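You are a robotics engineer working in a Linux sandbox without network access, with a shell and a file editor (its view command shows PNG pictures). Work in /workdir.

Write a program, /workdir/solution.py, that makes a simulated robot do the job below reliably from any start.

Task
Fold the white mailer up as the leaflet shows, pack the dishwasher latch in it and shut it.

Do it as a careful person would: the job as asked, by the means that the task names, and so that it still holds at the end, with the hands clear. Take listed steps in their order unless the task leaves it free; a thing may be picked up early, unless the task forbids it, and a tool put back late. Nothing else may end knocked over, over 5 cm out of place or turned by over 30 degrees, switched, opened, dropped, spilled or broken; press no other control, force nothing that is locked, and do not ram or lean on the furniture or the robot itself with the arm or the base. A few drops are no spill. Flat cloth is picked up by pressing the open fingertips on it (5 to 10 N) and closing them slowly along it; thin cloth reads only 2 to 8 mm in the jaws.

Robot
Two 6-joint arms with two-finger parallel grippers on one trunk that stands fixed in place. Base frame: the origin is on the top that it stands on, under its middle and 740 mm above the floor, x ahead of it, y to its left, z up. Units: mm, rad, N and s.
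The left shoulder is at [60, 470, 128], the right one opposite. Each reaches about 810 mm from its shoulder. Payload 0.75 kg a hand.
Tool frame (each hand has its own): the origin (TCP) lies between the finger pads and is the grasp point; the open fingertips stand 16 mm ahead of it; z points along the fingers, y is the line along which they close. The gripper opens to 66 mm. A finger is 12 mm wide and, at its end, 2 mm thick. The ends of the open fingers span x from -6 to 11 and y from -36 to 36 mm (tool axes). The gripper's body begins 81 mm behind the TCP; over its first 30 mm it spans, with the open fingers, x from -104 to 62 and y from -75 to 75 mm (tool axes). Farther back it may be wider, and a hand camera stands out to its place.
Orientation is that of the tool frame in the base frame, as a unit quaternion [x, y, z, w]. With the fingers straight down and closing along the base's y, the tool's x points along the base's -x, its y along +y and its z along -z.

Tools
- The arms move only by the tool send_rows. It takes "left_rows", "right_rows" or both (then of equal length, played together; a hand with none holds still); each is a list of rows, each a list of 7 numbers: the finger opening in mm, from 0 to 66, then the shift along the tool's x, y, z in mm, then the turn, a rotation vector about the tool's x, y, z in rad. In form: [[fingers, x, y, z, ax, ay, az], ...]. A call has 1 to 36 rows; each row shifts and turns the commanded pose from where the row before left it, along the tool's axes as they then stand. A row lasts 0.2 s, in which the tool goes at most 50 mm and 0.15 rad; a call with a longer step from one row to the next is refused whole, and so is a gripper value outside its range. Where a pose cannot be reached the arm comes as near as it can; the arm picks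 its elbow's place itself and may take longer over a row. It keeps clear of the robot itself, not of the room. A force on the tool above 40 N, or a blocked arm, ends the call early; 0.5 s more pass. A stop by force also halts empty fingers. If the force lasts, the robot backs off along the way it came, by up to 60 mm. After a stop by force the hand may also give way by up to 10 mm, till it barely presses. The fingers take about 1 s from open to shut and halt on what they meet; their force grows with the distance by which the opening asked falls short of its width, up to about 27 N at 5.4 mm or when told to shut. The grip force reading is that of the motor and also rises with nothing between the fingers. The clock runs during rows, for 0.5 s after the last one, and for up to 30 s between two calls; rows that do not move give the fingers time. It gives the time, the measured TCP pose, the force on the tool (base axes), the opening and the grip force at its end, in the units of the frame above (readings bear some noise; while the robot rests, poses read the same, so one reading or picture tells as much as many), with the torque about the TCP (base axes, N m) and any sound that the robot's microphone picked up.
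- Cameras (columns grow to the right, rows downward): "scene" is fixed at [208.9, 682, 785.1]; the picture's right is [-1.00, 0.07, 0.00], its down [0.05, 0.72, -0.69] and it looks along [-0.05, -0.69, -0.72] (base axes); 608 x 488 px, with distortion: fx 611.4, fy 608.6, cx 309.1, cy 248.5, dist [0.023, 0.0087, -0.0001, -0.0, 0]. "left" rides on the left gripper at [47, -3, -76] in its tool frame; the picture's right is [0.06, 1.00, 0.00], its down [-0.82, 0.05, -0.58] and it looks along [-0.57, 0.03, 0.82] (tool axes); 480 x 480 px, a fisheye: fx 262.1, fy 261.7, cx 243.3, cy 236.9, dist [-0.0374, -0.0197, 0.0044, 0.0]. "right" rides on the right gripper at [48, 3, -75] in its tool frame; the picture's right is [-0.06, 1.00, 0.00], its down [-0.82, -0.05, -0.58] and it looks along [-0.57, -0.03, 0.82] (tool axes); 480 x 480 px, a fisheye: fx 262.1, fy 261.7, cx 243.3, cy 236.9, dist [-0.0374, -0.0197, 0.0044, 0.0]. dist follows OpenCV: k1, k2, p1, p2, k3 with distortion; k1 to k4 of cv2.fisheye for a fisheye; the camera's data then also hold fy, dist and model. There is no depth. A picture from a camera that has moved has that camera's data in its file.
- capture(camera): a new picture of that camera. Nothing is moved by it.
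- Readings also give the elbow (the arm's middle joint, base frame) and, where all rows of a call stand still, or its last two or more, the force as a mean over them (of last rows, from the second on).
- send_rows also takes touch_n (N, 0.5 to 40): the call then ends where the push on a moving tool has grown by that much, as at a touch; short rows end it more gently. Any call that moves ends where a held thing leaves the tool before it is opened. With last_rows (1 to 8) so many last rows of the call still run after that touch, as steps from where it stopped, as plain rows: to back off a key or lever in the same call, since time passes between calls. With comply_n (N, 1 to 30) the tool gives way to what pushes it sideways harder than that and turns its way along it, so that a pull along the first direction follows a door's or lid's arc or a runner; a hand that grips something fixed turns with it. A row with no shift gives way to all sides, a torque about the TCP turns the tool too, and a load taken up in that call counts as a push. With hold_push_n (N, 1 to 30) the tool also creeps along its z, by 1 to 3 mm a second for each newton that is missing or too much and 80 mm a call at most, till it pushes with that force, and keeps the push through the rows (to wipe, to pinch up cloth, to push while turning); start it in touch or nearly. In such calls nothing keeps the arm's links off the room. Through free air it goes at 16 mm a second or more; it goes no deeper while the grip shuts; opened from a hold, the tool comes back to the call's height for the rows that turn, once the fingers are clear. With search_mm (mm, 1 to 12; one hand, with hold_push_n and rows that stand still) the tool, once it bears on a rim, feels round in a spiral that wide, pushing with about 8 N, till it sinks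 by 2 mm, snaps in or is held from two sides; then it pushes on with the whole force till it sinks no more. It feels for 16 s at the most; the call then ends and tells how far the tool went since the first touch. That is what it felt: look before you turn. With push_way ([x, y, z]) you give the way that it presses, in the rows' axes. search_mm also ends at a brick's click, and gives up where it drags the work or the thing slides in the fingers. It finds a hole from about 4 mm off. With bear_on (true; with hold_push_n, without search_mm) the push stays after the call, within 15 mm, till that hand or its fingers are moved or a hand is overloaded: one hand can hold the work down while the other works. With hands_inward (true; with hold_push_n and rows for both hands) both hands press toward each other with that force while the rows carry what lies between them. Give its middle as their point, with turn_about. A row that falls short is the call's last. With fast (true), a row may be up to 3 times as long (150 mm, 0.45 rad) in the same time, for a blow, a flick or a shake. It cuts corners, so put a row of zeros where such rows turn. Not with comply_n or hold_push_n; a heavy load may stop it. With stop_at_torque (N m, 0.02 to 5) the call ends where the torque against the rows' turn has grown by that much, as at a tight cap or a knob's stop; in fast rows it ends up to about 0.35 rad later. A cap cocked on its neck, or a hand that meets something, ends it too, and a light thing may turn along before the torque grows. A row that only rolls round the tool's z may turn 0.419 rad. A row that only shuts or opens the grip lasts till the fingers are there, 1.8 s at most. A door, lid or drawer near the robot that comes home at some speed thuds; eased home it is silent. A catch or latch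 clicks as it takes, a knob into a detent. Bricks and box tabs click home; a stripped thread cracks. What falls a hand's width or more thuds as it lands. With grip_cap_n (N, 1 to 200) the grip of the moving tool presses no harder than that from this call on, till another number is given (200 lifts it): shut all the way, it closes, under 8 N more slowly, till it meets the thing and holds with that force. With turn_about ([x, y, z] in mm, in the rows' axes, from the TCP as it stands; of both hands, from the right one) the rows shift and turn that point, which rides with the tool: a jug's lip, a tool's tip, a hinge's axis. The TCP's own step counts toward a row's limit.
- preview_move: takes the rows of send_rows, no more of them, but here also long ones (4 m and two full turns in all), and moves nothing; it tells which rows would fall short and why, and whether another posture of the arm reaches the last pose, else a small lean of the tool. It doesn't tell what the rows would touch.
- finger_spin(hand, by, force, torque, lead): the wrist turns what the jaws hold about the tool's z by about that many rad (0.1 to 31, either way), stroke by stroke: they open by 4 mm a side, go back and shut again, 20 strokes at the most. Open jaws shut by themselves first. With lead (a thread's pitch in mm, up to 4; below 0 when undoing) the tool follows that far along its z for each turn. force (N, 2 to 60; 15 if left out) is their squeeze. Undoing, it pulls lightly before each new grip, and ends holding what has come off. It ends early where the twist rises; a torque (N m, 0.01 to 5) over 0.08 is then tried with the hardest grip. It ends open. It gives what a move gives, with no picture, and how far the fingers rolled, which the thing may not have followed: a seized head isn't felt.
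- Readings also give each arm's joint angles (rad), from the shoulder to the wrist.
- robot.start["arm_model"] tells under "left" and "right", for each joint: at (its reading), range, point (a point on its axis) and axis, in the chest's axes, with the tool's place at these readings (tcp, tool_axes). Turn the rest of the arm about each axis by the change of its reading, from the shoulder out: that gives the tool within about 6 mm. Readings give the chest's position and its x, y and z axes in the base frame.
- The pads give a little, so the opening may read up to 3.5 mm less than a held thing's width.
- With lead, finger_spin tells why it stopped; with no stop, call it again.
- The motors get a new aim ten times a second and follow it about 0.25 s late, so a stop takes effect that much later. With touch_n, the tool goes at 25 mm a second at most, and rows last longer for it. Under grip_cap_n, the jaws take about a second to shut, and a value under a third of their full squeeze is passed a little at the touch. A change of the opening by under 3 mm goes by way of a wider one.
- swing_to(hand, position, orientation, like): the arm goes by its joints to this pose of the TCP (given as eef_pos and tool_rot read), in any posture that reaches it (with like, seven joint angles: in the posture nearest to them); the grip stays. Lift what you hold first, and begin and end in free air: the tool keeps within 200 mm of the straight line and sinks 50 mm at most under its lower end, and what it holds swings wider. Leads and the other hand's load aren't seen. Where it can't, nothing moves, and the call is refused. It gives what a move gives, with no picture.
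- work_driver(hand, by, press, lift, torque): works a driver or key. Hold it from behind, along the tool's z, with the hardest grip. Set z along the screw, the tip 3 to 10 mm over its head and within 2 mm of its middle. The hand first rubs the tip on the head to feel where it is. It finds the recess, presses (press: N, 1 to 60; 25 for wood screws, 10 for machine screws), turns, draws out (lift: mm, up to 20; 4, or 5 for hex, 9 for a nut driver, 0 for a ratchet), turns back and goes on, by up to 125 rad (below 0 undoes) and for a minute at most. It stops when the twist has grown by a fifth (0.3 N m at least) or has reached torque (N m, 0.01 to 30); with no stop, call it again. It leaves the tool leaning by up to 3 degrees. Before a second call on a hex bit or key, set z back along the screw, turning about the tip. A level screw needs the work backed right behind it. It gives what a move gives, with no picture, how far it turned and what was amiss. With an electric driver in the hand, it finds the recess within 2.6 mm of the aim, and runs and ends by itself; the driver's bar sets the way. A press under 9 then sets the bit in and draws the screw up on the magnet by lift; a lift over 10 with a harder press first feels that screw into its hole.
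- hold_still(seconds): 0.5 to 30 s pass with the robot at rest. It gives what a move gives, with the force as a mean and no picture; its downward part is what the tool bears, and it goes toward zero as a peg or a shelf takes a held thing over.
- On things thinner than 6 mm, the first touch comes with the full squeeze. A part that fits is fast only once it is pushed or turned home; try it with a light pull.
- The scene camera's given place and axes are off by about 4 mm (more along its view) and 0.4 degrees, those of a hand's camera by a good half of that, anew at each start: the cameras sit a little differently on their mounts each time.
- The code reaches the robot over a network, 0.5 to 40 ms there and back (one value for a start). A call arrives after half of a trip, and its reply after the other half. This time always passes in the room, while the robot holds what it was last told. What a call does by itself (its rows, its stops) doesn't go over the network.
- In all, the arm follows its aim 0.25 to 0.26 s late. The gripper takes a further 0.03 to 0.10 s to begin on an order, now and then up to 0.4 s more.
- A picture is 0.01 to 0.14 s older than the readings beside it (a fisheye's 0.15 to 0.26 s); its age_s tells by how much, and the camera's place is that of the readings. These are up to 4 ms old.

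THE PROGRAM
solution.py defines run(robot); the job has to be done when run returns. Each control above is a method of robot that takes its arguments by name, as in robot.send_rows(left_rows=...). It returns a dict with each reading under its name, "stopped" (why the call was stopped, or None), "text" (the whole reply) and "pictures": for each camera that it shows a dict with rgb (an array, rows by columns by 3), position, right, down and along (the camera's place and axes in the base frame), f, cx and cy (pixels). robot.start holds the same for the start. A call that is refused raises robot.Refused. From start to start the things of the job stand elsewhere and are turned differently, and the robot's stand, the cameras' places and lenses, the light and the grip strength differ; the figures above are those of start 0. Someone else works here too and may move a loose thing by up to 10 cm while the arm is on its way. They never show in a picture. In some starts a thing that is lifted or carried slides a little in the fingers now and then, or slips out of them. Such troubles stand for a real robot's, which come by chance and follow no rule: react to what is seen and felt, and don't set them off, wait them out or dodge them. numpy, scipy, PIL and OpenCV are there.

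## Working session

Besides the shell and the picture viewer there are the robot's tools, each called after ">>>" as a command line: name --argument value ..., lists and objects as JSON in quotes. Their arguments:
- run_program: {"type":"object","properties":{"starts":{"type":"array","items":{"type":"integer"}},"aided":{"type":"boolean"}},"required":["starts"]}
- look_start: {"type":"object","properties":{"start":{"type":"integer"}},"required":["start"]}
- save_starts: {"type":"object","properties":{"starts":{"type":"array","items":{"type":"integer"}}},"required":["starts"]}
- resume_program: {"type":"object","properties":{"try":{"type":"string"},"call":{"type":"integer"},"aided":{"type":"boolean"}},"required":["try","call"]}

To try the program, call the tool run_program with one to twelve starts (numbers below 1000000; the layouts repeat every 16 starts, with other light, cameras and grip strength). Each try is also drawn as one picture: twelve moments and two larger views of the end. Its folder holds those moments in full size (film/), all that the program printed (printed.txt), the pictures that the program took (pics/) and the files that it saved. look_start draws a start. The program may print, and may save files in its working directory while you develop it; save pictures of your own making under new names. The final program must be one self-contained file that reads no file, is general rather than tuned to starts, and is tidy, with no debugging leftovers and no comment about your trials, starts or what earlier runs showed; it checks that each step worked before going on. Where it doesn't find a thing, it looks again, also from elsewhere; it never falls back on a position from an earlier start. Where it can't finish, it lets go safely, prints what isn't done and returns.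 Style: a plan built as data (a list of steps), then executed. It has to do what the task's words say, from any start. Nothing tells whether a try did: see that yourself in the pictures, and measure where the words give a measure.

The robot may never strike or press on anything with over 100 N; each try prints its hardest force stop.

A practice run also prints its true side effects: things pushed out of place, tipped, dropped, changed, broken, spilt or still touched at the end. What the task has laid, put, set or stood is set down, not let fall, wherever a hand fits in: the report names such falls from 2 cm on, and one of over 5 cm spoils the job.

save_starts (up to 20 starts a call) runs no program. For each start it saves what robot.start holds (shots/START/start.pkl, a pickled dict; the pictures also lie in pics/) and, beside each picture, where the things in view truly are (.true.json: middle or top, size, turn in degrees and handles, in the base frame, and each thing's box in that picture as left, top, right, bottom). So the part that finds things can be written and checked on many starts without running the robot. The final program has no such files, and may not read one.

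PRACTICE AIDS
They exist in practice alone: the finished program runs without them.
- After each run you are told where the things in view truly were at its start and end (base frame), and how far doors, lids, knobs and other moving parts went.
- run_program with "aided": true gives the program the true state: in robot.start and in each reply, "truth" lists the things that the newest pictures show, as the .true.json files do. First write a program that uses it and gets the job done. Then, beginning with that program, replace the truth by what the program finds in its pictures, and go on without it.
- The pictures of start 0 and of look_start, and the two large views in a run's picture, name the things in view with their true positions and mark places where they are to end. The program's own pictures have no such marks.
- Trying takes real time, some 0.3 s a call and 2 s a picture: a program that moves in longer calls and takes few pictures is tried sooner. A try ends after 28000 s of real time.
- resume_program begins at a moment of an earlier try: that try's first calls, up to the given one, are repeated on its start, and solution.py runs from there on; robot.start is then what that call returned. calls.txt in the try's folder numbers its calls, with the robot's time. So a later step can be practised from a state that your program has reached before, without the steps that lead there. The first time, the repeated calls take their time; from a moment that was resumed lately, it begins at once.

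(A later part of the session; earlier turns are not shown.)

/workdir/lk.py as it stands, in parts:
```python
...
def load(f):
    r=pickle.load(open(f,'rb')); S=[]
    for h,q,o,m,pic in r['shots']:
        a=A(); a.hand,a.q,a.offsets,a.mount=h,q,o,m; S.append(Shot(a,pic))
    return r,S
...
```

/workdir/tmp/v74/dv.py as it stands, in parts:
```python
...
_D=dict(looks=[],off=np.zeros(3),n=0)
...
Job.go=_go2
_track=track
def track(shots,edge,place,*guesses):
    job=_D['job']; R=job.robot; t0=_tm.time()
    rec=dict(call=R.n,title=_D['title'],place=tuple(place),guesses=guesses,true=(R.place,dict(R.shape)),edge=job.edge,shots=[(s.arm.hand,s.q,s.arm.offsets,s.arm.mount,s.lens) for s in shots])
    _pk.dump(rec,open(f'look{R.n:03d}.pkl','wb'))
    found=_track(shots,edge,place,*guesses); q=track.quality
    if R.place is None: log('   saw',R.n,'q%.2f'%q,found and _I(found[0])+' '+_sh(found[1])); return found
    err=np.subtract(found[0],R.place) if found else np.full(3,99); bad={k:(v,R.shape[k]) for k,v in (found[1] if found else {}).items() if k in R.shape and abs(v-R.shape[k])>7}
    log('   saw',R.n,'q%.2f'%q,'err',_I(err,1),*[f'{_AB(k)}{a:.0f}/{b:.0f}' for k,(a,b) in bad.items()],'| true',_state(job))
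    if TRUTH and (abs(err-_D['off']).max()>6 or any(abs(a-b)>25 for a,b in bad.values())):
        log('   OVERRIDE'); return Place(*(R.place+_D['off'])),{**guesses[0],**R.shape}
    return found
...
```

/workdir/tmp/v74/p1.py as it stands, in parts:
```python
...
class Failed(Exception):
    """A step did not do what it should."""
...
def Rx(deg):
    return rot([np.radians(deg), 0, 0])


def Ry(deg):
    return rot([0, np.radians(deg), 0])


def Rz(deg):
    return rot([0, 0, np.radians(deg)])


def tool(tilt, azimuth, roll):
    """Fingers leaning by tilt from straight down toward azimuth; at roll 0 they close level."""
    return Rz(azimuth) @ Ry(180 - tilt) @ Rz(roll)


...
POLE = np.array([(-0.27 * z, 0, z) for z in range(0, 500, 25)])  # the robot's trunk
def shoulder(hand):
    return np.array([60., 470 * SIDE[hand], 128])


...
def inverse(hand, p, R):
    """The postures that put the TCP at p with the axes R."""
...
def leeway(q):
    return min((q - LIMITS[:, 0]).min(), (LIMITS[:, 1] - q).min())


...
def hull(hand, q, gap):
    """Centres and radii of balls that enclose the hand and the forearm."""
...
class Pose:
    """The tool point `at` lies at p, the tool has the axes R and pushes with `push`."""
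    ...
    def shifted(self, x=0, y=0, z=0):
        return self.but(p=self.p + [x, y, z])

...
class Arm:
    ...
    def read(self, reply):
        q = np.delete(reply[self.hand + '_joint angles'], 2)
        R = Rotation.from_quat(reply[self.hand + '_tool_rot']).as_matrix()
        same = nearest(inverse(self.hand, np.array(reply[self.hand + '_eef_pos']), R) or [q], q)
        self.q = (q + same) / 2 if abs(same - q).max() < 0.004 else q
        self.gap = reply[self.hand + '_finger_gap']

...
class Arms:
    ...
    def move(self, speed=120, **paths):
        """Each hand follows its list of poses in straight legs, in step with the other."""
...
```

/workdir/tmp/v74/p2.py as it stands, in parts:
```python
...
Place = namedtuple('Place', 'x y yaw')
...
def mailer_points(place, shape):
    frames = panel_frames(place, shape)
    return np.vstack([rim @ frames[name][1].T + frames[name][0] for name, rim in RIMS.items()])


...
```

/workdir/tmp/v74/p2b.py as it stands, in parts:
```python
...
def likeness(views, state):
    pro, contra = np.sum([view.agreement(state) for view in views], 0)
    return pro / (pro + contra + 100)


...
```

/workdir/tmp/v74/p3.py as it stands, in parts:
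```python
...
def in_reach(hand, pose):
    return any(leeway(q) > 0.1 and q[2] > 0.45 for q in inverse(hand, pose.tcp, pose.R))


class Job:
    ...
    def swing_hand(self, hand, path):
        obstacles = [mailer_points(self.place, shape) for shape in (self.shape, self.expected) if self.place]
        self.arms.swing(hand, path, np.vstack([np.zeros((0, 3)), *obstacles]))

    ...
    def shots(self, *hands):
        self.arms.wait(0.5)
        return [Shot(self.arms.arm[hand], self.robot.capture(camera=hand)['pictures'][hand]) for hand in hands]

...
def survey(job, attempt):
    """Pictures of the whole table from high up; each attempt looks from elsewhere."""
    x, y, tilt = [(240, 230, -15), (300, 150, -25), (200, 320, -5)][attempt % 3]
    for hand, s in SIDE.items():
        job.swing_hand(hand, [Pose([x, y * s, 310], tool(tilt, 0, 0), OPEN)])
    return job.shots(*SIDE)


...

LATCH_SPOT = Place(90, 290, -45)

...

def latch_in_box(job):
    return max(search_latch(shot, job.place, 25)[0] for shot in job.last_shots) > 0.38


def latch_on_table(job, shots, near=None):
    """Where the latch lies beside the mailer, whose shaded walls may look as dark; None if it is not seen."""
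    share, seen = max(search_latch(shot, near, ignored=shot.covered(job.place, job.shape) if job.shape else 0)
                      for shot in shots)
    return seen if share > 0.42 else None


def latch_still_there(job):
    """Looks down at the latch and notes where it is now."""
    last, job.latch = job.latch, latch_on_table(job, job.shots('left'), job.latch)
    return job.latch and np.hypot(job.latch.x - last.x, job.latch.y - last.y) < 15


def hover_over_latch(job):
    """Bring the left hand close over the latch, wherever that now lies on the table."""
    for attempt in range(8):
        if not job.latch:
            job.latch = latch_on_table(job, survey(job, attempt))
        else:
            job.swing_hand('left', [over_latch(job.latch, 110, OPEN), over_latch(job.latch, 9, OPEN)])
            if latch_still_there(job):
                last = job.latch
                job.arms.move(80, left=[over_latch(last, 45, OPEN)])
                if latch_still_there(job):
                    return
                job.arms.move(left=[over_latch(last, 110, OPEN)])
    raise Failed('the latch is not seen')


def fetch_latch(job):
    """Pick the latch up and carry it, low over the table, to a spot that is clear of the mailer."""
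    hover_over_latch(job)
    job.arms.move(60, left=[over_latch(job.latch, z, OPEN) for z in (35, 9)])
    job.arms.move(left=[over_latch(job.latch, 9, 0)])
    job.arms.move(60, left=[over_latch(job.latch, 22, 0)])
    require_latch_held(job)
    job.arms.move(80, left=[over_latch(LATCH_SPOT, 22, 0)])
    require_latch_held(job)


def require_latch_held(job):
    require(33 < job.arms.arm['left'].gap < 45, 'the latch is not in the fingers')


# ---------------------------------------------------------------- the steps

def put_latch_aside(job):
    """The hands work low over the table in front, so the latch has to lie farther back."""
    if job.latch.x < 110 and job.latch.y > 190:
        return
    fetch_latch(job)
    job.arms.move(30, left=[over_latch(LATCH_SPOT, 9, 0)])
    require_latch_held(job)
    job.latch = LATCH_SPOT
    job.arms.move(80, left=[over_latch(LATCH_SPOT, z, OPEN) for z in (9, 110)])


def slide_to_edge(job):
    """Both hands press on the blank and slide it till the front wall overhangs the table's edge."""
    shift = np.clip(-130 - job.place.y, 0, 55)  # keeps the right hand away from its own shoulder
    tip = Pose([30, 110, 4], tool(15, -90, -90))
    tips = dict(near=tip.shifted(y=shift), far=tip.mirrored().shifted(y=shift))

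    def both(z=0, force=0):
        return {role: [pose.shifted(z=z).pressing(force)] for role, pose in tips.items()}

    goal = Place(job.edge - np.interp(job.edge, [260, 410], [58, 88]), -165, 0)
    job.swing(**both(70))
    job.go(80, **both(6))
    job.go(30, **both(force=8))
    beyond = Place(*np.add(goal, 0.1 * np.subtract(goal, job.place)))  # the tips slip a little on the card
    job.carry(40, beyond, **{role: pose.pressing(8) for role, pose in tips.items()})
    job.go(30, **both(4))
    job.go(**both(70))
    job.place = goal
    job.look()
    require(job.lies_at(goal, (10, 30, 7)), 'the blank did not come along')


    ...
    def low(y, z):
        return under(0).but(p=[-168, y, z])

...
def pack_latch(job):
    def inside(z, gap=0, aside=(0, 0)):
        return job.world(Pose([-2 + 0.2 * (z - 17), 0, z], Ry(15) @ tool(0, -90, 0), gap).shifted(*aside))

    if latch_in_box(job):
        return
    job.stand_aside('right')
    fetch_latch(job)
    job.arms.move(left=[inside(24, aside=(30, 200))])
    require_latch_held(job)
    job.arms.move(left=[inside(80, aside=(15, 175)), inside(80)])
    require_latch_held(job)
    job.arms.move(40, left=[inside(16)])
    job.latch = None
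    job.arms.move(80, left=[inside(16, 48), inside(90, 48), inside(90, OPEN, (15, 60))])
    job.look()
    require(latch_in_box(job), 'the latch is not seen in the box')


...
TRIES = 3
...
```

View /workdir/runs/074_start66/film/11_977s.png

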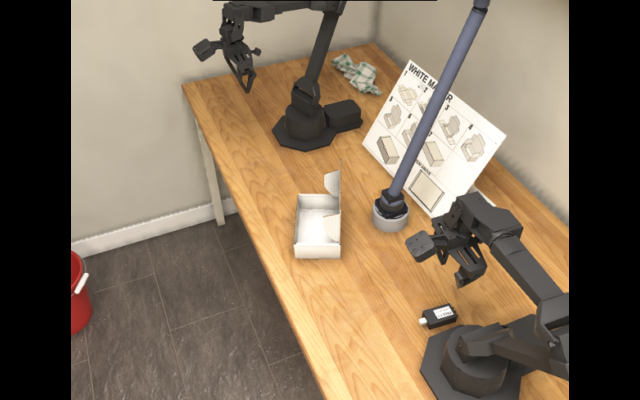

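```bash
cd /workdir; cat > tmp/ed1.py <<'E'
import re
p='/workdir/src/p3.py'; s=open(p).read()
a=s.index("LATCH_SPOT = Place("); b=s.index("def latch_in_box(job):")
s=s[:a]+'''LATCH_SPOT = Place(75, 255, -45)
UPRIGHT = (0, 0)
LEANS = [UPRIGHT] + [(along, across) for along in (30, -30) for across in (0, 13, -13)]


def over_latch(place, z, gap, lean=UPRIGHT):
    """Astride the latch, leaning along it and across it."""
    along, across = lean
    R = Rz(place.yaw) @ Ry(along) @ Rx(across) @ tool(0, 0, 0)
    return Pose([place.x, place.y, z + abs(across) / 4], R, gap)


def latch_grip(job):
    """Which way round and with what lean the hand takes the latch: upright, unless something is in its way."""
    posts = [(shoulder('left') * [1, 1, share], 95) for share in (0, 0.5, 0.75, 1)]
    posts += [(point, 60 if point[2] < 110 else 35) for point in POLE]
    posts += [(point, 5) for point in mailer_points(job.place, job.shape)]
    centres, radii = map(np.array, zip(*posts))

    def crowding(grip):
        place, lean = grip
        total = 0.3 * abs(lean[0]) + 0.5 * abs(lean[1]) + 0.01 * abs(place.yaw - LATCH_SPOT.yaw)
        for pose in (over_latch(at, z, OPEN, lean) for at, z in ((place, 9), (place, 110), (LATCH_SPOT, 9))):
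            q = max(inverse('left', pose.tcp, pose.R), key=leeway, default=None)
            if q is None or leeway(q) < 0.05:
                return np.inf
            balls, sizes = hull('left', q, OPEN)
            total += np.maximum(0, sizes + 8 - (cdist(balls, centres) - radii).min(1)).sum()
        return total

    places = [job.latch._replace(yaw=job.latch.yaw + turn) for turn in (0, 180, -180)]
    return min(((place, lean) for place in places if -195 < place.yaw < 55 for lean in LEANS), key=crowding)


'''+s[b:]
a=s.index("def hover_over_latch(job):"); b=s.index("def require_latch_held(job):")
s=s[:a]+'''def hover_over_latch(job):
    """Bring the left hand close over the latch, wherever that now lies on the table; gives the hand's lean."""
    for attempt in range(8):
        if not job.latch:
            job.latch = latch_on_table(job, survey(job, attempt))
            continue
        job.latch, lean = latch_grip(job)
        job.swing_hand('left', [over_latch(job.latch, z, OPEN, lean) for z in (110, 9)])
        if latch_still_there(job):
            above = over_latch(job.latch, 110, OPEN, lean)
            job.arms.move(80, left=[above.shifted(z=-65)])
            if latch_still_there(job):
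                return lean
            job.arms.move(left=[above])
    raise Failed('the latch is not seen')


def fetch_latch(job):
    """Carry the latch, low over the table, to a clear spot; a hand that had to lean takes it anew there, upright."""
    for _ in range(TRIES):
        lean = hover_over_latch(job)
        job.arms.move(60, left=[over_latch(job.latch, z, OPEN, lean) for z in (35, 9)])
        job.arms.move(left=[over_latch(job.latch, 9, 0, lean)])
        job.arms.move(60, left=[over_latch(job.latch, 22, 0, lean)])
        require_latch_held(job)
        job.arms.move(80, left=[over_latch(LATCH_SPOT, 22, 0, lean)])
        require_latch_held(job)
        if lean == UPRIGHT:
            return
        set_latch_down(job, lean)
    raise Failed('the latch cannot be taken upright')


def set_latch_down(job, lean=UPRIGHT):
    job.arms.move(30, left=[over_latch(LATCH_SPOT, 9, 0, lean)])
    require_latch_held(job)
    job.latch = LATCH_SPOT
    job.arms.move(80, left=[over_latch(LATCH_SPOT, z, OPEN, lean) for z in (9, 110)])


'''+s[b:]
s=s.replace('''    last, job.latch = job.latch, latch_on_table(job, job.shots('left'), job.latch)
    return job.latch and np.hypot(job.latch.x - last.x, job.latch.y - last.y) < 15
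''','''    last, seen = job.latch, latch_on_table(job, job.shots('left'), job.latch)
    turn = seen and (seen.yaw - last.yaw + 90) % 180 - 90
    job.latch = seen and seen._replace(yaw=last.yaw + turn)
    return seen and np.hypot(seen.x - last.x, seen.y - last.y) < 15 and abs(turn) < 20
''')
a=s.index("    if job.latch.x < 110 and job.latch.y > 190:"); b=s.index("def slide_to_edge(job):")
s=s[:a]+'''    if not (job.latch and job.latch.x < 110 and 190 < job.latch.y < 285):
        fetch_latch(job)
        set_latch_down(job)


'''+s[b:]
open(p,'w').write(s)
E
python3 tmp/ed1.py
cat > t24.py <<'E'
import sys,pickle,numpy as np,coll
exec(''.join(open(f'/workdir/src/{f}.py').read() for f in('p1','p2','p2b','p3')))
for x,y,t in [(240, 230, -15), (300, 150, -25), (200, 320, -5),(260,160,-20),(230,150,-25),(250,150,-15),(280,190,-10),(240,140,-10)]:
    P=Pose([x,y,310],tool(t,0,0)); print(x,y,t,[np.round(q,2).tolist() for q in inverse('left',P.tcp,P.R)],in_reach('left',P))
class J: pass
job=J(); job.place=Place(195,-35,-25); job.shape={'front':87,'back':91,'wing+':94,'wing-':94,**{k+s:90 for k in('outer','top','inner','front ear','back ear') for s in '+-'}}
import time
for x,y,yaw in [(46,332,-3),(19,315,-45),(75,308,-63),(75,255,-45),(97,273,-6),(11,198,-119),(60,148,-80),(57,242,34),(105,213,-47),(102,274,-124),(146,270,36),(60,345,0),(60,320,-90),(0,340,-25),(0,340,30),(130,350,30),(130,350,-60),(20,100,0),(20,120,-90),(150,110,0),(150,120,-80),(283,200,-30),(-20,250,20),(170,300,20)]:
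    job.latch=Place(x,y,yaw); t0=time.time(); pl,lean=latch_grip(job); P=over_latch(pl,9,OPEN,lean); q=max(inverse('left',P.tcp,P.R),key=leeway)
    C=coll.cl(66)[0]; W=C@P.R.T+P.tcp; k=C[:,2]<-60
    d=np.hypot(np.hypot(W[:,0]-60,W[:,1]-470),np.maximum(0,W[:,2]-128)); dp=np.hypot(W[:,0]+.27*W[:,2],W[:,1])
    print((x,y,yaw),'d%.0f'%np.hypot(x-60,y-470),'->',pl.yaw,lean,'base %.0f'%d[k].min(),'pole %.0f'%dp.min(),'table %.0f'%W[k,2].min(),np.round(q,2),'%.2fs'%(time.time()-t0))
for tcp,yaw in (((50,327.5,108),-3),((23.7,319.5,81),-45),((23.2,315.4,73.7),-45),((75,305,25),-63)):
    C=coll.cl(66)[0]; W=C@tool(0,yaw,0).T+tcp; d=np.hypot(np.hypot(W[:,0]-60,W[:,1]-470),np.maximum(0,W[:,2]-128)); print('ref',tcp,d.min().round(),coll.cl(66)[1][d.argmin()])
L=np.array([l[1:] for l in pickle.load(open('tmp/low.pkl','rb')) if 'latch' not in l[0]],float)
for sp in ((90,290),(75,255),(70,245),(60,250)):
    Q=(L-[*sp,0])@Rz(-45); print(sp,np.linalg.norm(np.maximum(abs(Q[:,:2])-[47,20],0),axis=1).min())
E
python3 t24.py
```

```text
240 230 -15 [[0.79, -0.03, 1.3, 0.21, 2.05, 0.87]] True
300 150 -25 [] False
200 320 -5 [[0.75, -0.4, 1.64, 0.06, 1.97, 0.77]] True
260 160 -20 [[0.84, 0.27, 0.93, 0.31, 2.16, 0.99]] False
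230 150 -25 [[0.88, 0.25, 0.98, 0.4, 2.16, 1.07]] False
250 150 -15 [[0.91, 0.23, 0.96, 0.24, 2.1, 1.02]] False
280 190 -10 [[0.82, 0.14, 1.07, 0.14, 2.05, 0.88]] True
240 140 -10 [[0.98, 0.2, 0.99, 0.16, 2.05, 1.05]] True
(46, 332, -3) d139 -> -183 (30, -13) base 94 pole 235 table 29 [ 2.17 -0.07  2.56 -0.33  1.16 -0.75] 0.02s
(19, 315, -45) d160 -> -45 (30, 0) base 123 pole 204 table 34 [ 1.41 -0.03  2.51  0.33  1.13  0.42] 0.01s
(75, 308, -63) d163 -> -63 (30, 0) base 143 pole 204 table 34 [1.33 0.05 2.39 0.12 1.21 0.15] 0.01s
(75, 255, -45) d216 -> -45 (0, 0) base 155 pole 191 table 89 [ 1.49 -0.19  2.53 -0.    0.8   0.71] 0.01s
(97, 273, -6) d200 -> -6 (0, 0) base 122 pole 221 table 89 [ 1.37 -0.24  2.58 -0.    0.8   1.27] 0.02s
(11, 198, -119) d276 -> -119 (0, 0) base 210 pole 84 table 89 [ 1.75 -0.    2.32  0.    0.83 -0.33] 0.01s
(60, 148, -80) d322 -> -80 (0, 0) base 256 pole 84 table 89 [ 1.57  0.12  2.15 -0.    0.87  0.17] 0.01s
(57, 242, 34) d228 -> 34 (0, 0) base 146 pole 194 table 89 [ 1.57 -0.16  2.5  -0.    0.8   2.17] 0.02s
(105, 213, -47) d261 -> -47 (0, 0) base 198 pole 169 table 89 [ 1.39 -0.05  2.38 -0.    0.82  0.57] 0.01s
(102, 274, -124) d200 -> -124 (0, 0) base 136 pole 186 table 89 [ 1.37 -0.24  2.58  0.    0.8  -0.8 ] 0.01s
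(146, 270, 36) d218 -> 36 (0, 0) base 138 pole 253 table 89 [ 1.15 -0.19  2.53 -0.    0.8   1.78] 0.02s
(60, 345, 0) d125 -> 0 (30, 13) base 78 pole 270 table 29 [ 1.02 -0.12  2.61  0.33  1.15  0.74] 0.02s
(60, 320, -90) d150 -> -90 (30, 0) base 136 pole 153 table 34 [ 1.57  0.03  2.42 -0.    1.21  0.  ] 0.01s
(0, 340, -25) d143 -> -25 (30, 13) base 96 pole 221 table 29 [ 1.49 -0.07  2.56  0.35  1.15  0.77] 0.01s
(0, 340, 30) d143 -> -150 (30, 0) base 120 pole 229 table 34 [ 2.27 -0.02  2.48 -0.19  1.18 -0.23] 0.01s
(130, 350, 30) d139 -> 30 (30, 13) base 92 pole 343 table 29 [ 0.52 -0.08  2.57  0.35  1.15  0.76] 0.02s
(130, 350, -60) d139 -> -60 (30, 0) base 125 pole 270 table 34 [ 1.04  0.    2.46 -0.    1.2  -0.  ] 0.01s
(20, 100, 0) d372 -> 0 (30, -13) base 270 pole 70 table 29 [1.36 0.21 2.17 0.81 0.81 0.84] 0.02s
(20, 120, -90) d352 -> -90 (-30, 0) base 213 pole 75 table 48 [ 1.73 -0.01  2.46 -0.44  0.19  0.58] 0.01s
(150, 110, 0) d371 -> -180 (30, 0) base 285 pole 80 table 34 [ 1.63  0.28  2.04 -0.65  0.96 -1.09] 0.02s
(150, 120, -80) d361 -> -80 (-30, 0) base 222 pole 156 table 48 [ 1.29  0.01  2.43  0.3   0.18 -0.39] 0.01s
(283, 200, -30) d350 -> -30 (0, 0) base 284 pole 292 table 89 [ 0.88  0.2   2.04 -0.    0.9   0.35] 0.01s
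(-20, 250, 20) d234 -> 20 (0, 0) base 154 pole 172 table 89 [ 1.91 -0.14  2.48 -0.    0.8   2.26] 0.02s
(170, 300, 20) d202 -> 20 (0, 0) base 124 pole 296 table 89 [ 0.98 -0.24  2.58 -0.    0.8   1.33] 0.02s
ref (50, 327.5, 108) 85.0 rail
ref (23.7, 319.5, 81) 84.0 rail
ref (23.2, 315.4, 73.7) 86.0 rail
ref (75, 305, 25) 97.0 eye
(90, 290) 24.85968074035155
(75, 255) 34.39641475744784
(70, 245) 42.35340502999661
(60, 250) 50.091187401830524
```

```bash
cd /workdir; sed -i 's/(300, 150, -25), (200, 320, -5)/(240, 140, -10), (200, 320, -5)/; s/LATCH_SPOT = Place(75, 255, -45)/LATCH_SPOT = Place(70, 245, -45)/' src/p3.py; grep -n -B6 -A6 'track.quality' src/p2b.py; python3 dry2.py 10 313 | grep -E 'latch|FAIL|done'; python3 dry2.py 9 366 | grep -E 'latch|FAIL|done'
```

```text
169-
170-    state = settle([place])
171-    if likeness(views, state) < 0.85:
172-        shifts = np.mgrid[-150:151:20, -150:151:20, -20:21:20].reshape(3, -1).T
173-        starts = sorted(place + shifts, key=lambda start: -sum(v.overlap(np.r_[start, expected[3:]]) for v in views))
174-        state = max(state, settle(starts[:3]), key=lambda s: score(views, s))
175:    track.quality = likeness(views, state)
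176-    return split(state) if likeness(views, state) > 0.78 else None
  20 pack_latch rows 355: l wing+ block 9
  20 pack_latch rows 357: l lid rail 13
  20 pack_latch rows 358: l base finger1_0 2; l front finger1_7 2; l lid rail 10; l wing- block 14
dry done 393 calls
  20 pack_latch rows 347: l wing+ block 9
  20 pack_latch rows 349: l lid rail 13
  20 pack_latch rows 350: l base finger1_0 2; l front finger1_7 2; l lid rail 10; l wing- block 14
dry done 385 calls
```

```bash
cd /workdir; sed -i '/track.quality = /d' src/p2b.py; python3 - <<'E'
p='/workdir/src/p3.py'; s=open(p).read()
s=s.replace("job.arms.move(left=[inside(24, aside=(30, 200))])","job.arms.move(left=[inside(24, aside=(-70, 250)), inside(24, aside=(-20, 225))])")
open(p,'w').write(s)
p='/workdir/src/dv.py'; s=open(p).read()
s=s.replace("q=track.quality","q=_D.get('q',0)").replace("_track=track\n","_track=track\n_lik=likeness\ndef likeness(*a): _D['q']=_lik(*a); return _D['q']\n")
open(p,'w').write(s)
E
python3 dry2.py 10 313 | grep -E 'latch|FAIL|done'; ./mk.sh final; python3 -c "import solution" && wc solution.py; python3 -m pyflakes solution.py 2>&1 | head; awk 'length>121' solution.py | wc -l
```

```text
  20 pack_latch rows 357: l lid rail 13
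  20 pack_latch rows 358: l base finger1_0 2; l front finger1_7 2; l lid rail 10; l wing- block 14
dry done 393 calls
 1578  9505 75257 solution.py
python3.13: No module named pyflakes
4
```

>>> run_program --starts '[84,80,82,83,87,88,89,90,91,92,94,95]' --aided false

```text
start 84: the program ran to its end; ended at 256 s after 219 calls; force stops 0; side effects: none; picture: runs/075_start84/film.png
truly, at the start (base frame, mm): white mailer middle [128.0, 219.0, 2.0], turned -125.0 degrees; dishwasher latch middle [125.0, -192.0, 12.0], turned 49.0 degrees; white mailer inside top [132.0, 216.0, 3.0], turned -125.0 degrees; mailer leaflet middle [459.0, 30.0, 133.0], turned -106.0 degrees; white mailer tuck flap middle [323.0, 80.0, 2.0], turned to -0.0 degrees (shut 90.0, open 0.0); white mailer right lid wing middle [204.0, 42.0, 2.0], turned to 0.0 degrees (shut 90.0, open 0.0); white mailer lid middle [261.0, 125.0, 2.0], turned to -0.0 degrees (shut 90.0, open 0.0); white mailer right back ear middle [128.0, 78.0, 2.0], turned to 0.0 degrees (shut 90.0, open 0.0); white mailer back wall middle [195.0, 171.0, 2.0], turned to -0.0 degrees (shut 90.0, open 0.0); white mailer left lid wing middle [320.0, 206.0, 2.0], turned to 0.0 degrees (shut 90.0, open 0.0); white mailer right outer wall middle [60.0, 121.0, 2.0], turned to -0.0 degrees (shut 90.0, open 0.0); white mailer right wall top middle [43.0, 98.0, 2.0], turned to 0.0 degrees (shut 90.0, open 0.0); white mailer left back ear middle [260.0, 265.0, 2.0], turned to 0.0 degrees (shut 90.0, open 0.0); white mailer right inner wall middle [27.0, 75.0, 2.0], turned to 0.0 degrees (shut 90.0, open 0.0); white mailer left inner wall middle [230.0, 362.0, 2.0], turned to 0.0 degrees (shut 90.0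, open 0.0); white mailer left wall top middle [214.0, 339.0, 2.0], turned to 0.0 degrees (shut 90.0, open 0.0)
truly, at the end (base frame, mm): white mailer middle [128.0, 219.0, 2.0], turned -125.0 degrees; dishwasher latch middle [125.0, -192.0, 12.0], turned 49.0 degrees; white mailer inside top [132.0, 216.0, 3.0], turned -125.0 degrees; white mailer left wall top middle [214.0, 339.0, 2.0], turned to 0.0 degrees (shut 90.0, open 0.0); white mailer left inner wall middle [230.0, 362.0, 2.0], turned to 0.0 degrees (shut 90.0, open 0.0); white mailer right lid wing middle [204.0, 42.0, 2.0], turned to 0.0 degrees (shut 90.0, open 0.0); white mailer left outer wall middle [197.0, 316.0, 2.0], turned to -0.0 degrees (shut 90.0, open 0.0); white mailer left front ear middle [129.0, 359.0, 2.0], turned to -0.0 degrees (shut 90.0, open 0.0); white mailer right back ear middle [128.0, 78.0, 2.0], turned to 0.0 degrees (shut 90.0, open 0.0); white mailer lid middle [261.0, 125.0, 2.0], turned to -0.0 degrees (shut 90.0, open 0.0); white mailer back wall middle [195.0, 171.0, 2.0], turned to -0.0 degrees (shut 90.0, open 0.0); white mailer left back ear middle [260.0, 265.0, 2.0], turned to 0.0 degrees (shut 90.0, open 0.0); white mailer right outer wall middle [60.0, 121.0, 2.0], turned to -0.0 degrees (shut 90.0, open 0.0); white mailer tuck flap middle [323.0, 80.0, 2.0], turned to -0.0 degrees (shut 90.0, open 0.0); white mailer right wall top middle [43.0, 98.0, 2.0], turned to 0.0 degrees (shut 90.0, open 0.0); white mailer front wall middle [62.0, 266.0, 2.0], turned to 0.0 degrees (shut 90.0, open 0.0)
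truly, parts that move: white mailer tuck flap turns from 90 (shut) to 0 (open) degrees: -0 at the start, -0 to -0 on the way, -0 at the end; white mailer right lid wing turns from 90 (shut) to 0 (open) degrees: 0 at the start, 0 to 0 on the way, 0 at the end; white mailer lid turns from 90 (shut) to 0 (open) degrees: -0 at the start, -0 to -0 on the way, -0 at the end; white mailer right back ear turns from 90 (shut) to 0 (open) degrees: 0 at the start, 0 to 0 on the way, 0 at the end; white mailer back wall turns from 90 (shut) to 0 (open) degrees: -0 at the start, -0 to -0 on the way, -0 at the end; white mailer left lid wing turns from 90 (shut) to 0 (open) degrees: 0 at the start, 0 to 0 on the way, 0 at the end; white mailer right outer wall turns from 90 (shut) to 0 (open) degrees: -0 at the start, -0 to -0 on the way, -0 at the end; white mailer right wall top turns from 90 (shut) to 0 (open) degrees: 0 at the start, 0 to 0 on the way, 0 at the end
Trying to find the mailer and the latch: swing_to was refused: it found no way there; nothing moved.
Trying to find the mailer and the latch: swing_to was refused: it found no way there; nothing moved.
Trying to find the mailer and the latch: swing_to was refused: it found no way there; nothing moved.
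Not done: find the mailer and the latch; put the latch aside; slide the blank to the edge of the table; refine the calibration; fold the front wall up; turn the lid to the right hand; fold the back wall up; turn the left side to the hands; fold the left ears in; crease the left wall; roll the left wall over; lock the left wall; turn the right side to the hands; fold the right ears in; crease the right wall; roll the right wall over; lock the right wall; fold the right wing in; turn the left side to the hands; fold the left wing in; pack the latch; crease the lid; shut the lid

start 80: the program ran to its end; ended at 1037 s after 534 calls; force stops 0; side effects: none; picture: runs/075_start80/film.png
truly, at the start (base frame, mm): white mailer middle [142.0, -12.0, 2.0], turned 84.0 degrees; dishwasher latch middle [146.0, 270.0, 12.0], turned -144.0 degrees; white mailer inside top [138.0, -11.0, 3.0], turned 84.0 degrees; white mailer front wall middle [223.0, -21.0, 2.0], turned to 0.0 degrees (shut 90.0, open 0.0); white mailer right front ear middle [235.0, 93.0, 2.0], turned to -0.0 degrees (shut 90.0, open 0.0); white mailer left front ear middle [210.0, -134.0, 2.0], turned to -0.0 degrees (shut 90.0, open 0.0); white mailer right outer wall middle [155.0, 107.0, 2.0], turned to -0.0 degrees (shut 90.0, open 0.0); white mailer left outer wall middle [129.0, -130.0, 2.0], turned to -0.0 degrees (shut 90.0, open 0.0); white mailer right wall top middle [159.0, 135.0, 2.0], turned to 0.0 degrees (shut 90.0, open 0.0); white mailer left wall top middle [126.0, -158.0, 2.0], turned to 0.0 degrees (shut 90.0, open 0.0); white mailer right inner wall middle [162.0, 164.0, 2.0], turned to 0.0 degrees (shut 90.0, open 0.0); white mailer back wall middle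 [61.0, -2.0, 2.0], turned to -0.0 degrees (shut 90.0, open 0.0); white mailer left inner wall middle [123.0, -187.0, 2.0], turned to 0.0 degrees (shut 90.0, open 0.0); white mailer right back ear middle [75.0, 111.0, 2.0], turned to 0.0 degrees (shut 90.0, open 0.0); white mailer left back ear middle [49.0, -117.0, 2.0], turned to 0.0 degrees (shut 90.0, open 0.0); white mailer lid middle [-19.0, 6.0, 2.0], turned to -0.0 degrees (shut 90.0, open 0.0)
truly, at the end (base frame, mm): white mailer right wall top middle [225.0, 45.0, 52.0], turned to 91.3 degrees (shut 90.0, open 0.0); white mailer left wall top middle [151.0, -119.0, 53.0], turned to 82.0 degrees (shut 90.0, open 0.0); white mailer right lid wing middle [222.0, 37.0, 32.0], turned to 91.6 degrees (shut 90.0, open 0.0); white mailer right outer wall middle [227.0, 48.0, 27.0], turned to 89.4 degrees (shut 90.0, open 0.0); white mailer right inner wall middle [224.0, 42.0, 27.0], turned to 87.9 degrees (shut 90.0, open 0.0); white mailer left lid wing middle [155.0, -110.0, 32.0], turned to 96.5 degrees (shut 90.0, open 0.0); white mailer left inner wall middle [152.0, -115.0, 28.0], turned to 97.1 degrees (shut 90.0, open 0.0); white mailer left outer wall middle [149.0, -122.0, 27.0], turned to 89.5 degrees (shut 90.0, open 0.0); white mailer lid middle [188.0, -37.0, 50.0], turned to 90.9 degrees (shut 90.0, open 0.0); white mailer front wall middle [241.0, -61.0, 27.0], turned to 86.5 degrees (shut 90.0, open 0.0); white mailer tuck flap middle [237.0, -59.0, 26.0], turned to 88.5 degrees (shut 90.0, open 0.0); white mailer back wall middle [137.0, -14.0, 27.0], turned to 91.5 degrees (shut 90.0, open 0.0)
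truly, parts that move: white mailer front wall turns from 90 (shut) to 0 (open) degrees: 0 at the start, 0 to 145.8 on the way, 86.5 at the end; white mailer right front ear turns from 90 (shut) to 0 (open) degrees: -0 at the start, -26.8 to 156.3 on the way, 89.5 at the end; white mailer left front ear turns from 90 (shut) to 0 (open) degrees: -0 at the start, -26.8 to 158.2 on the way, 89.5 at the end; white mailer right outer wall turns from 90 (shut) to 0 (open) degrees: -0 at the start, -0.1 to 90.5 on the way, 89.4 at the end; white mailer left outer wall turns from 90 (shut) to 0 (open) degrees: -0 at the start, -0.4 to 90 on the way, 89.5 at the end; white mailer right wall top turns from 90 (shut) to 0 (open) degrees: 0 at the start, 0 to 102.1 on the way, 91.3 at the end; white mailer left wall top turns from 90 (shut) to 0 (open) degrees: 0 at the start, 0 to 99.1 on the way, 82 at the end; white mailer right inner wall turns from 90 (shut) to 0 (open) degrees: 0 at the start, 0 to 109 on the way, 87.9 at the end
The latch is packed and the mailer is shut.

start 82: the program ran to its end; ended at 1055 s after 526 calls; force stops 0; side effects: none; picture: runs/075_start82/film.png
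truly, at the start (base frame, mm): white mailer middle [227.0, 16.0, 2.0], turned 117.0 degrees; dishwasher latch middle [97.0, 273.0, 12.0], turned -6.0 degrees; white mailer inside top [223.0, 14.0, 3.0], turned 117.0 degrees; white mailer right front ear middle [247.0, 154.0, 2.0], turned to -0.0 degrees (shut 90.0, open 0.0); white mailer right inner wall middle [148.0, 173.0, 2.0], turned to 0.0 degrees (shut 90.0, open 0.0); white mailer right wall top middle [160.0, 148.0, 2.0], turned to 0.0 degrees (shut 90.0, open 0.0); white mailer left inner wall middle [306.0, -142.0, 2.0], turned to 0.0 degrees (shut 90.0, open 0.0); white mailer right outer wall middle [173.0, 122.0, 2.0], turned to -0.0 degrees (shut 90.0, open 0.0); white mailer left wall top middle [294.0, -116.0, 2.0], turned to 0.0 degrees (shut 90.0, open 0.0); white mailer front wall middle [300.0, 53.0, 2.0], turned to 0.0 degrees (shut 90.0, open 0.0); white mailer left back ear middle [206.0, -123.0, 2.0], turned to 0.0 degrees (shut 90.0, open 0.0); white mailer left outer wall middle [281.0, -91.0, 2.0], turned to -0.0 degrees (shut 90.0, open 0.0)
truly, at the end (base frame, mm): white mailer right wall top middle [241.0, 45.0, 52.0], turned to 95.0 degrees (shut 90.0, open 0.0); white mailer left wall top middle [166.0, -119.0, 53.0], turned to 85.3 degrees (shut 90.0, open 0.0); white mailer right lid wing middle [238.0, 36.0, 32.0], turned to 94.2 degrees (shut 90.0, open 0.0); white mailer right outer wall middle [243.0, 48.0, 27.0], turned to 89.5 degrees (shut 90.0, open 0.0); white mailer right inner wall middle [240.0, 42.0, 27.0], turned to 84.9 degrees (shut 90.0, open 0.0); white mailer left lid wing middle [171.0, -110.0, 32.0], turned to 94.2 degrees (shut 90.0, open 0.0); white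 mailer left inner wall middle [168.0, -115.0, 28.0], turned to 93.9 degrees (shut 90.0, open 0.0); white mailer left outer wall middle [165.0, -122.0, 27.0], turned to 89.5 degrees (shut 90.0, open 0.0); white mailer lid middle [204.0, -37.0, 50.0], turned to 90.9 degrees (shut 90.0, open 0.0); white mailer front wall middle [256.0, -61.0, 27.0], turned to 87.8 degrees (shut 90.0, open 0.0); white mailer tuck flap middle [253.0, -59.0, 26.0], turned to 88.6 degrees (shut 90.0, open 0.0); white mailer back wall middle [153.0, -14.0, 27.0], turned to 91.5 degrees (shut 90.0, open 0.0)
truly, parts that move: white mailer right front ear turns from 90 (shut) to 0 (open) degrees: -0 at the start, -22.8 to 155.9 on the way, 89.5 at the end; white mailer right inner wall turns from 90 (shut) to 0 (open) degrees: 0 at the start, 0 to 109.8 on the way, 84.9 at the end; white mailer right wall top turns from 90 (shut) to 0 (open) degrees: 0 at the start, 0 to 102.9 on the way, 95 at the end; white mailer left inner wall turns from 90 (shut) to 0 (open) degrees: 0 at the start, 0 to 109.2 on the way, 93.9 at the end; white mailer right outer wall turns from 90 (shut) to 0 (open) degrees: -0 at the start, -0.1 to 90.4 on the way, 89.5 at the end; white mailer left wall top turns from 90 (shut) to 0 (open) degrees: 0 at the start, 0 to 105.5 on the way, 85.3 at the end; white mailer front wall turns from 90 (shut) to 0 (open) degrees: 0 at the start, 0 to 144.3 on the way, 87.8 at the end; white mailer left back ear turns from 90 (shut) to 0 (open) degrees: 0 at the start, -6.6 to 155.1 on the way, 89.5 at the end
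The latch is packed and the mailer is shut.

start 83: the program ran to its end; ended at 1050 s after 535 calls; force stops 0; side effects: none; picture: runs/075_start83/film.png
truly, at the start (base frame, mm): white mailer middle [184.0, -114.0, 2.0], turned 78.0 degrees; dishwasher latch middle [182.0, 199.0, 12.0], turned 51.0 degrees; white mailer inside top [180.0, -113.0, 3.0], turned 78.0 degrees; white mailer right front ear middle [286.0, -18.0, 2.0], turned to -0.0 degrees (shut 90.0, open 0.0); white mailer right inner wall middle [220.0, 59.0, 2.0], turned to 0.0 degrees (shut 90.0, open 0.0); white mailer right wall top middle [214.0, 31.0, 2.0], turned to 0.0 degrees (shut 90.0, open 0.0); white mailer left front ear middle [239.0, -242.0, 2.0], turned to -0.0 degrees (shut 90.0, open 0.0); white mailer right outer wall middle [208.0, 3.0, 2.0], turned to -0.0 degrees (shut 90.0, open 0.0); white mailer front wall middle [264.0, -130.0, 2.0], turned to 0.0 degrees (shut 90.0, open 0.0); white mailer left outer wall middle [159.0, -230.0, 2.0], turned to -0.0 degrees (shut 90.0, open 0.0); white mailer left wall top middle [154.0, -258.0, 2.0], turned to 0.0 degrees (shut 90.0, open 0.0); white mailer right back ear middle [128.0, 15.0, 2.0], turned to 0.0 degrees (shut 90.0, open 0.0); white mailer left inner wall middle [148.0, -286.0, 2.0], turned to 0.0 degrees (shut 90.0, open 0.0); white mailer back wall middle [103.0, -97.0, 2.0], turned to -0.0 degrees (shut 90.0, open 0.0); white mailer left back ear middle [81.0, -209.0, 2.0], turned to 0.0 degrees (shut 90.0, open 0.0); white mailer right lid wing middle [44.0, 18.0, 2.0], turned to 0.0 degrees (shut 90.0, open 0.0)
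truly, at the end (base frame, mm): white mailer right wall top middle [235.0, 45.0, 53.0], turned to 84.5 degrees (shut 90.0, open 0.0); white mailer left wall top middle [161.0, -119.0, 53.0], turned to 82.3 degrees (shut 90.0, open 0.0); white mailer right lid wing middle [232.0, 36.0, 32.0], turned to 94.1 degrees (shut 90.0, open 0.0); white mailer right outer wall middle [236.0, 48.0, 27.0], turned to 89.5 degrees (shut 90.0, open 0.0); white mailer right inner wall middle [233.0, 42.0, 28.0], turned to 94.7 degrees (shut 90.0, open 0.0); white mailer left lid wing middle [166.0, -110.0, 32.0], turned to 96.5 degrees (shut 90.0, open 0.0); white mailer left inner wall middle [163.0, -116.0, 28.0], turned to 96.9 degrees (shut 90.0, open 0.0); white mailer left outer wall middle [160.0, -122.0, 27.0], turned to 89.5 degrees (shut 90.0, open 0.0); white mailer lid middle [198.0, -37.0, 50.0], turned to 91.0 degrees (shut 90.0, open 0.0); white mailer front wall middle [252.0, -61.0, 27.0], turned to 84.2 degrees (shut 90.0, open 0.0); white mailer tuck flap middle [247.0, -59.0, 26.0], turned to 88.4 degrees (shut 90.0, open 0.0); white mailer back wall middle [147.0, -14.0, 27.0], turned to 91.4 degrees (shut 90.0, open 0.0)
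truly, parts that move: white mailer right front ear turns from 90 (shut) to 0 (open) degrees: -0 at the start, -26 to 157.9 on the way, 89.4 at the end; white mailer right inner wall turns from 90 (shut) to 0 (open) degrees: 0 at the start, 0 to 109.6 on the way, 94.7 at the end; white mailer right wall top turns from 90 (shut) to 0 (open) degrees: 0 at the start, 0 to 99.2 on the way, 84.5 at the end; white mailer left front ear turns from 90 (shut) to 0 (open) degrees: -0 at the start, -26 to 157.3 on the way, 89.5 at the end; white mailer right outer wall turns from 90 (shut) to 0 (open) degrees: -0 at the start, -0.1 to 90.5 on the way, 89.5 at the end; white mailer front wall turns from 90 (shut) to 0 (open) degrees: 0 at the start, 0 to 145.5 on the way, 84.2 at the end; white mailer left outer wall turns from 90 (shut) to 0 (open) degrees: -0 at the start, -0 to 89.9 on the way, 89.5 at the end; white mailer left wall top turns from 90 (shut) to 0 (open) degrees: 0 at the start, 0 to 102.8 on the way, 82.3 at the end
The latch is packed and the mailer is shut.

start 87: the program ran to its end; ended at 1054 s after 529 calls; force stops 0; side effects: none; picture: runs/075_start87/film.png
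truly, at the start (base frame, mm): white mailer middle [196.0, -85.0, 2.0], turned 66.0 degrees; dishwasher latch middle [11.0, 198.0, 12.0], turned -119.0 degrees; white mailer inside top [192.0, -84.0, 3.0], turned 66.0 degrees; white mailer front wall middle [271.0, -118.0, 2.0], turned to 0.0 degrees (shut 90.0, open 0.0); white mailer left front ear middle [224.0, -223.0, 2.0], turned to -0.0 degrees (shut 90.0, open 0.0); white mailer right front ear middle [316.0, -13.0, 2.0], turned to -0.0 degrees (shut 90.0, open 0.0); white mailer right inner wall middle [267.0, 76.0, 2.0], turned to 0.0 degrees (shut 90.0, open 0.0); white mailer right wall top middle [256.0, 50.0, 2.0], turned to 0.0 degrees (shut 90.0, open 0.0); white mailer left outer wall middle [148.0, -194.0, 2.0], turned to -0.0 degrees (shut 90.0, open 0.0); white mailer right outer wall middle [244.0, 23.0, 2.0], turned to -0.0 degrees (shut 90.0, open 0.0); white mailer left wall top middle [136.0, -221.0, 2.0], turned to 0.0 degrees (shut 90.0, open 0.0); white mailer left inner wall middle [125.0, -247.0, 2.0], turned to 0.0 degrees (shut 90.0, open 0.0); white mailer right back ear middle [168.0, 52.0, 2.0], turned to 0.0 degrees (shut 90.0, open 0.0); white mailer back wall middle [121.0, -52.0, 2.0], turned to -0.0 degrees (shut 90.0, open 0.0); white mailer left back ear middle [76.0, -158.0, 2.0], turned to 0.0 degrees (shut 90.0, open 0.0); white mailer right lid wing middle [86.0, 73.0, 2.0], turned to 0.0 degrees (shut 90.0, open 0.0)
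truly, at the end (base frame, mm): white mailer middle [189.0, -41.0, 2.0], turned 67.0 degrees; white mailer right wall top middle [223.0, 42.0, 53.0], turned to 86.4 degrees (shut 90.0, open 0.0); white mailer left wall top middle [154.0, -125.0, 53.0], turned to 81.7 degrees (shut 90.0, open 0.0); white mailer right lid wing middle [221.0, 35.0, 32.0], turned to 88.8 degrees (shut 90.0, open 0.0); white mailer right outer wall middle [225.0, 45.0, 27.0], turned to 89.5 degrees (shut 90.0, open 0.0); white mailer right inner wall middle [222.0, 38.0, 28.0], turned to 92.8 degrees (shut 90.0, open 0.0); white mailer left lid wing middle [159.0, -114.0, 32.0], turned to 100.4 degrees (shut 90.0, open 0.0); white mailer left inner wall middle [155.0, -121.0, 28.0], turned to 97.4 degrees (shut 90.0, open 0.0); white mailer left outer wall middle [153.0, -128.0, 27.0], turned to 89.5 degrees (shut 90.0, open 0.0); white mailer lid middle [188.0, -41.0, 50.0], turned to 90.9 degrees (shut 90.0, open 0.0); white mailer front wall middle [243.0, -64.0, 27.0], turned to 84.0 degrees (shut 90.0, open 0.0); white mailer tuck flap middle [239.0, -62.0, 26.0], turned to 88.4 degrees (shut 90.0, open 0.0); white mailer back wall middle [137.0, -20.0, 27.0], turned to 91.5 degrees (shut 90.0, open 0.0)
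truly, parts that move: white mailer front wall turns from 90 (shut) to 0 (open) degrees: 0 at the start, 0 to 146 on the way, 84 at the end; white mailer left front ear turns from 90 (shut) to 0 (open) degrees: -0 at the start, -27.6 to 158.8 on the way, 89.4 at the end; white mailer right front ear turns from 90 (shut) to 0 (open) degrees: -0 at the start, -27.6 to 158 on the way, 89.7 at the end; white mailer right inner wall turns from 90 (shut) to 0 (open) degrees: 0 at the start, 0 to 108.9 on the way, 92.8 at the end; white mailer right wall top turns from 90 (shut) to 0 (open) degrees: 0 at the start, 0 to 102.1 on the way, 86.4 at the end; white mailer left outer wall turns from 90 (shut) to 0 (open) degrees: -0 at the start, -0 to 89.9 on the way, 89.5 at the end; white mailer right outer wall turns from 90 (shut) to 0 (open) degrees: -0 at the start, -0.1 to 90.4 on the way, 89.5 at the end; white mailer left wall top turns from 90 (shut) to 0 (open) degrees: 0 at the start, 0 to 99.9 on the way, 81.7 at the end
The latch is packed and the mailer is shut.

start 88: the program ran to its end; ended at 1044 s after 531 calls; force stops 0; side effects: none; picture: runs/075_start88/film.png
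truly, at the start (base frame, mm): white mailer middle [117.0, -155.0, 2.0], turned 81.0 degrees; dishwasher latch middle [155.0, 166.0, 12.0], turned -10.0 degrees; white mailer inside top [113.0, -154.0, 3.0], turned 81.0 degrees; white mailer right front ear middle [215.0, -55.0, 2.0], turned to -0.0 degrees (shut 90.0, open 0.0); white mailer right inner wall middle [145.0, 19.0, 2.0], turned to 0.0 degrees (shut 90.0, open 0.0); white mailer right wall top middle [141.0, -9.0, 2.0], turned to 0.0 degrees (shut 90.0, open 0.0); white mailer right outer wall middle [136.0, -37.0, 2.0], turned to -0.0 degrees (shut 90.0, open 0.0); white mailer front wall middle [198.0, -168.0, 2.0], turned to 0.0 degrees (shut 90.0, open 0.0); white mailer right back ear middle [56.0, -29.0, 2.0], turned to 0.0 degrees (shut 90.0, open 0.0); white mailer back wall middle [36.0, -142.0, 2.0], turned to -0.0 degrees (shut 90.0, open 0.0); white mailer left front ear middle [178.0, -281.0, 2.0], turned to -0.0 degrees (shut 90.0, open 0.0); white mailer right lid wing middle [-29.0, -30.0, 2.0], turned to 0.0 degrees (shut 90.0, open 0.0); white mailer left outer wall middle [98.0, -272.0, 2.0], turned to -0.0 degrees (shut 90.0, open 0.0); white mailer left wall top middle [93.0, -301.0, 2.0], turned to 0.0 degrees (shut 90.0, open 0.0); white mailer lid middle [-43.0, -129.0, 2.0], turned to -0.0 degrees (shut 90.0, open 0.0); white mailer left back ear middle [19.0, -255.0, 2.0], turned to 0.0 degrees (shut 90.0, open 0.0)
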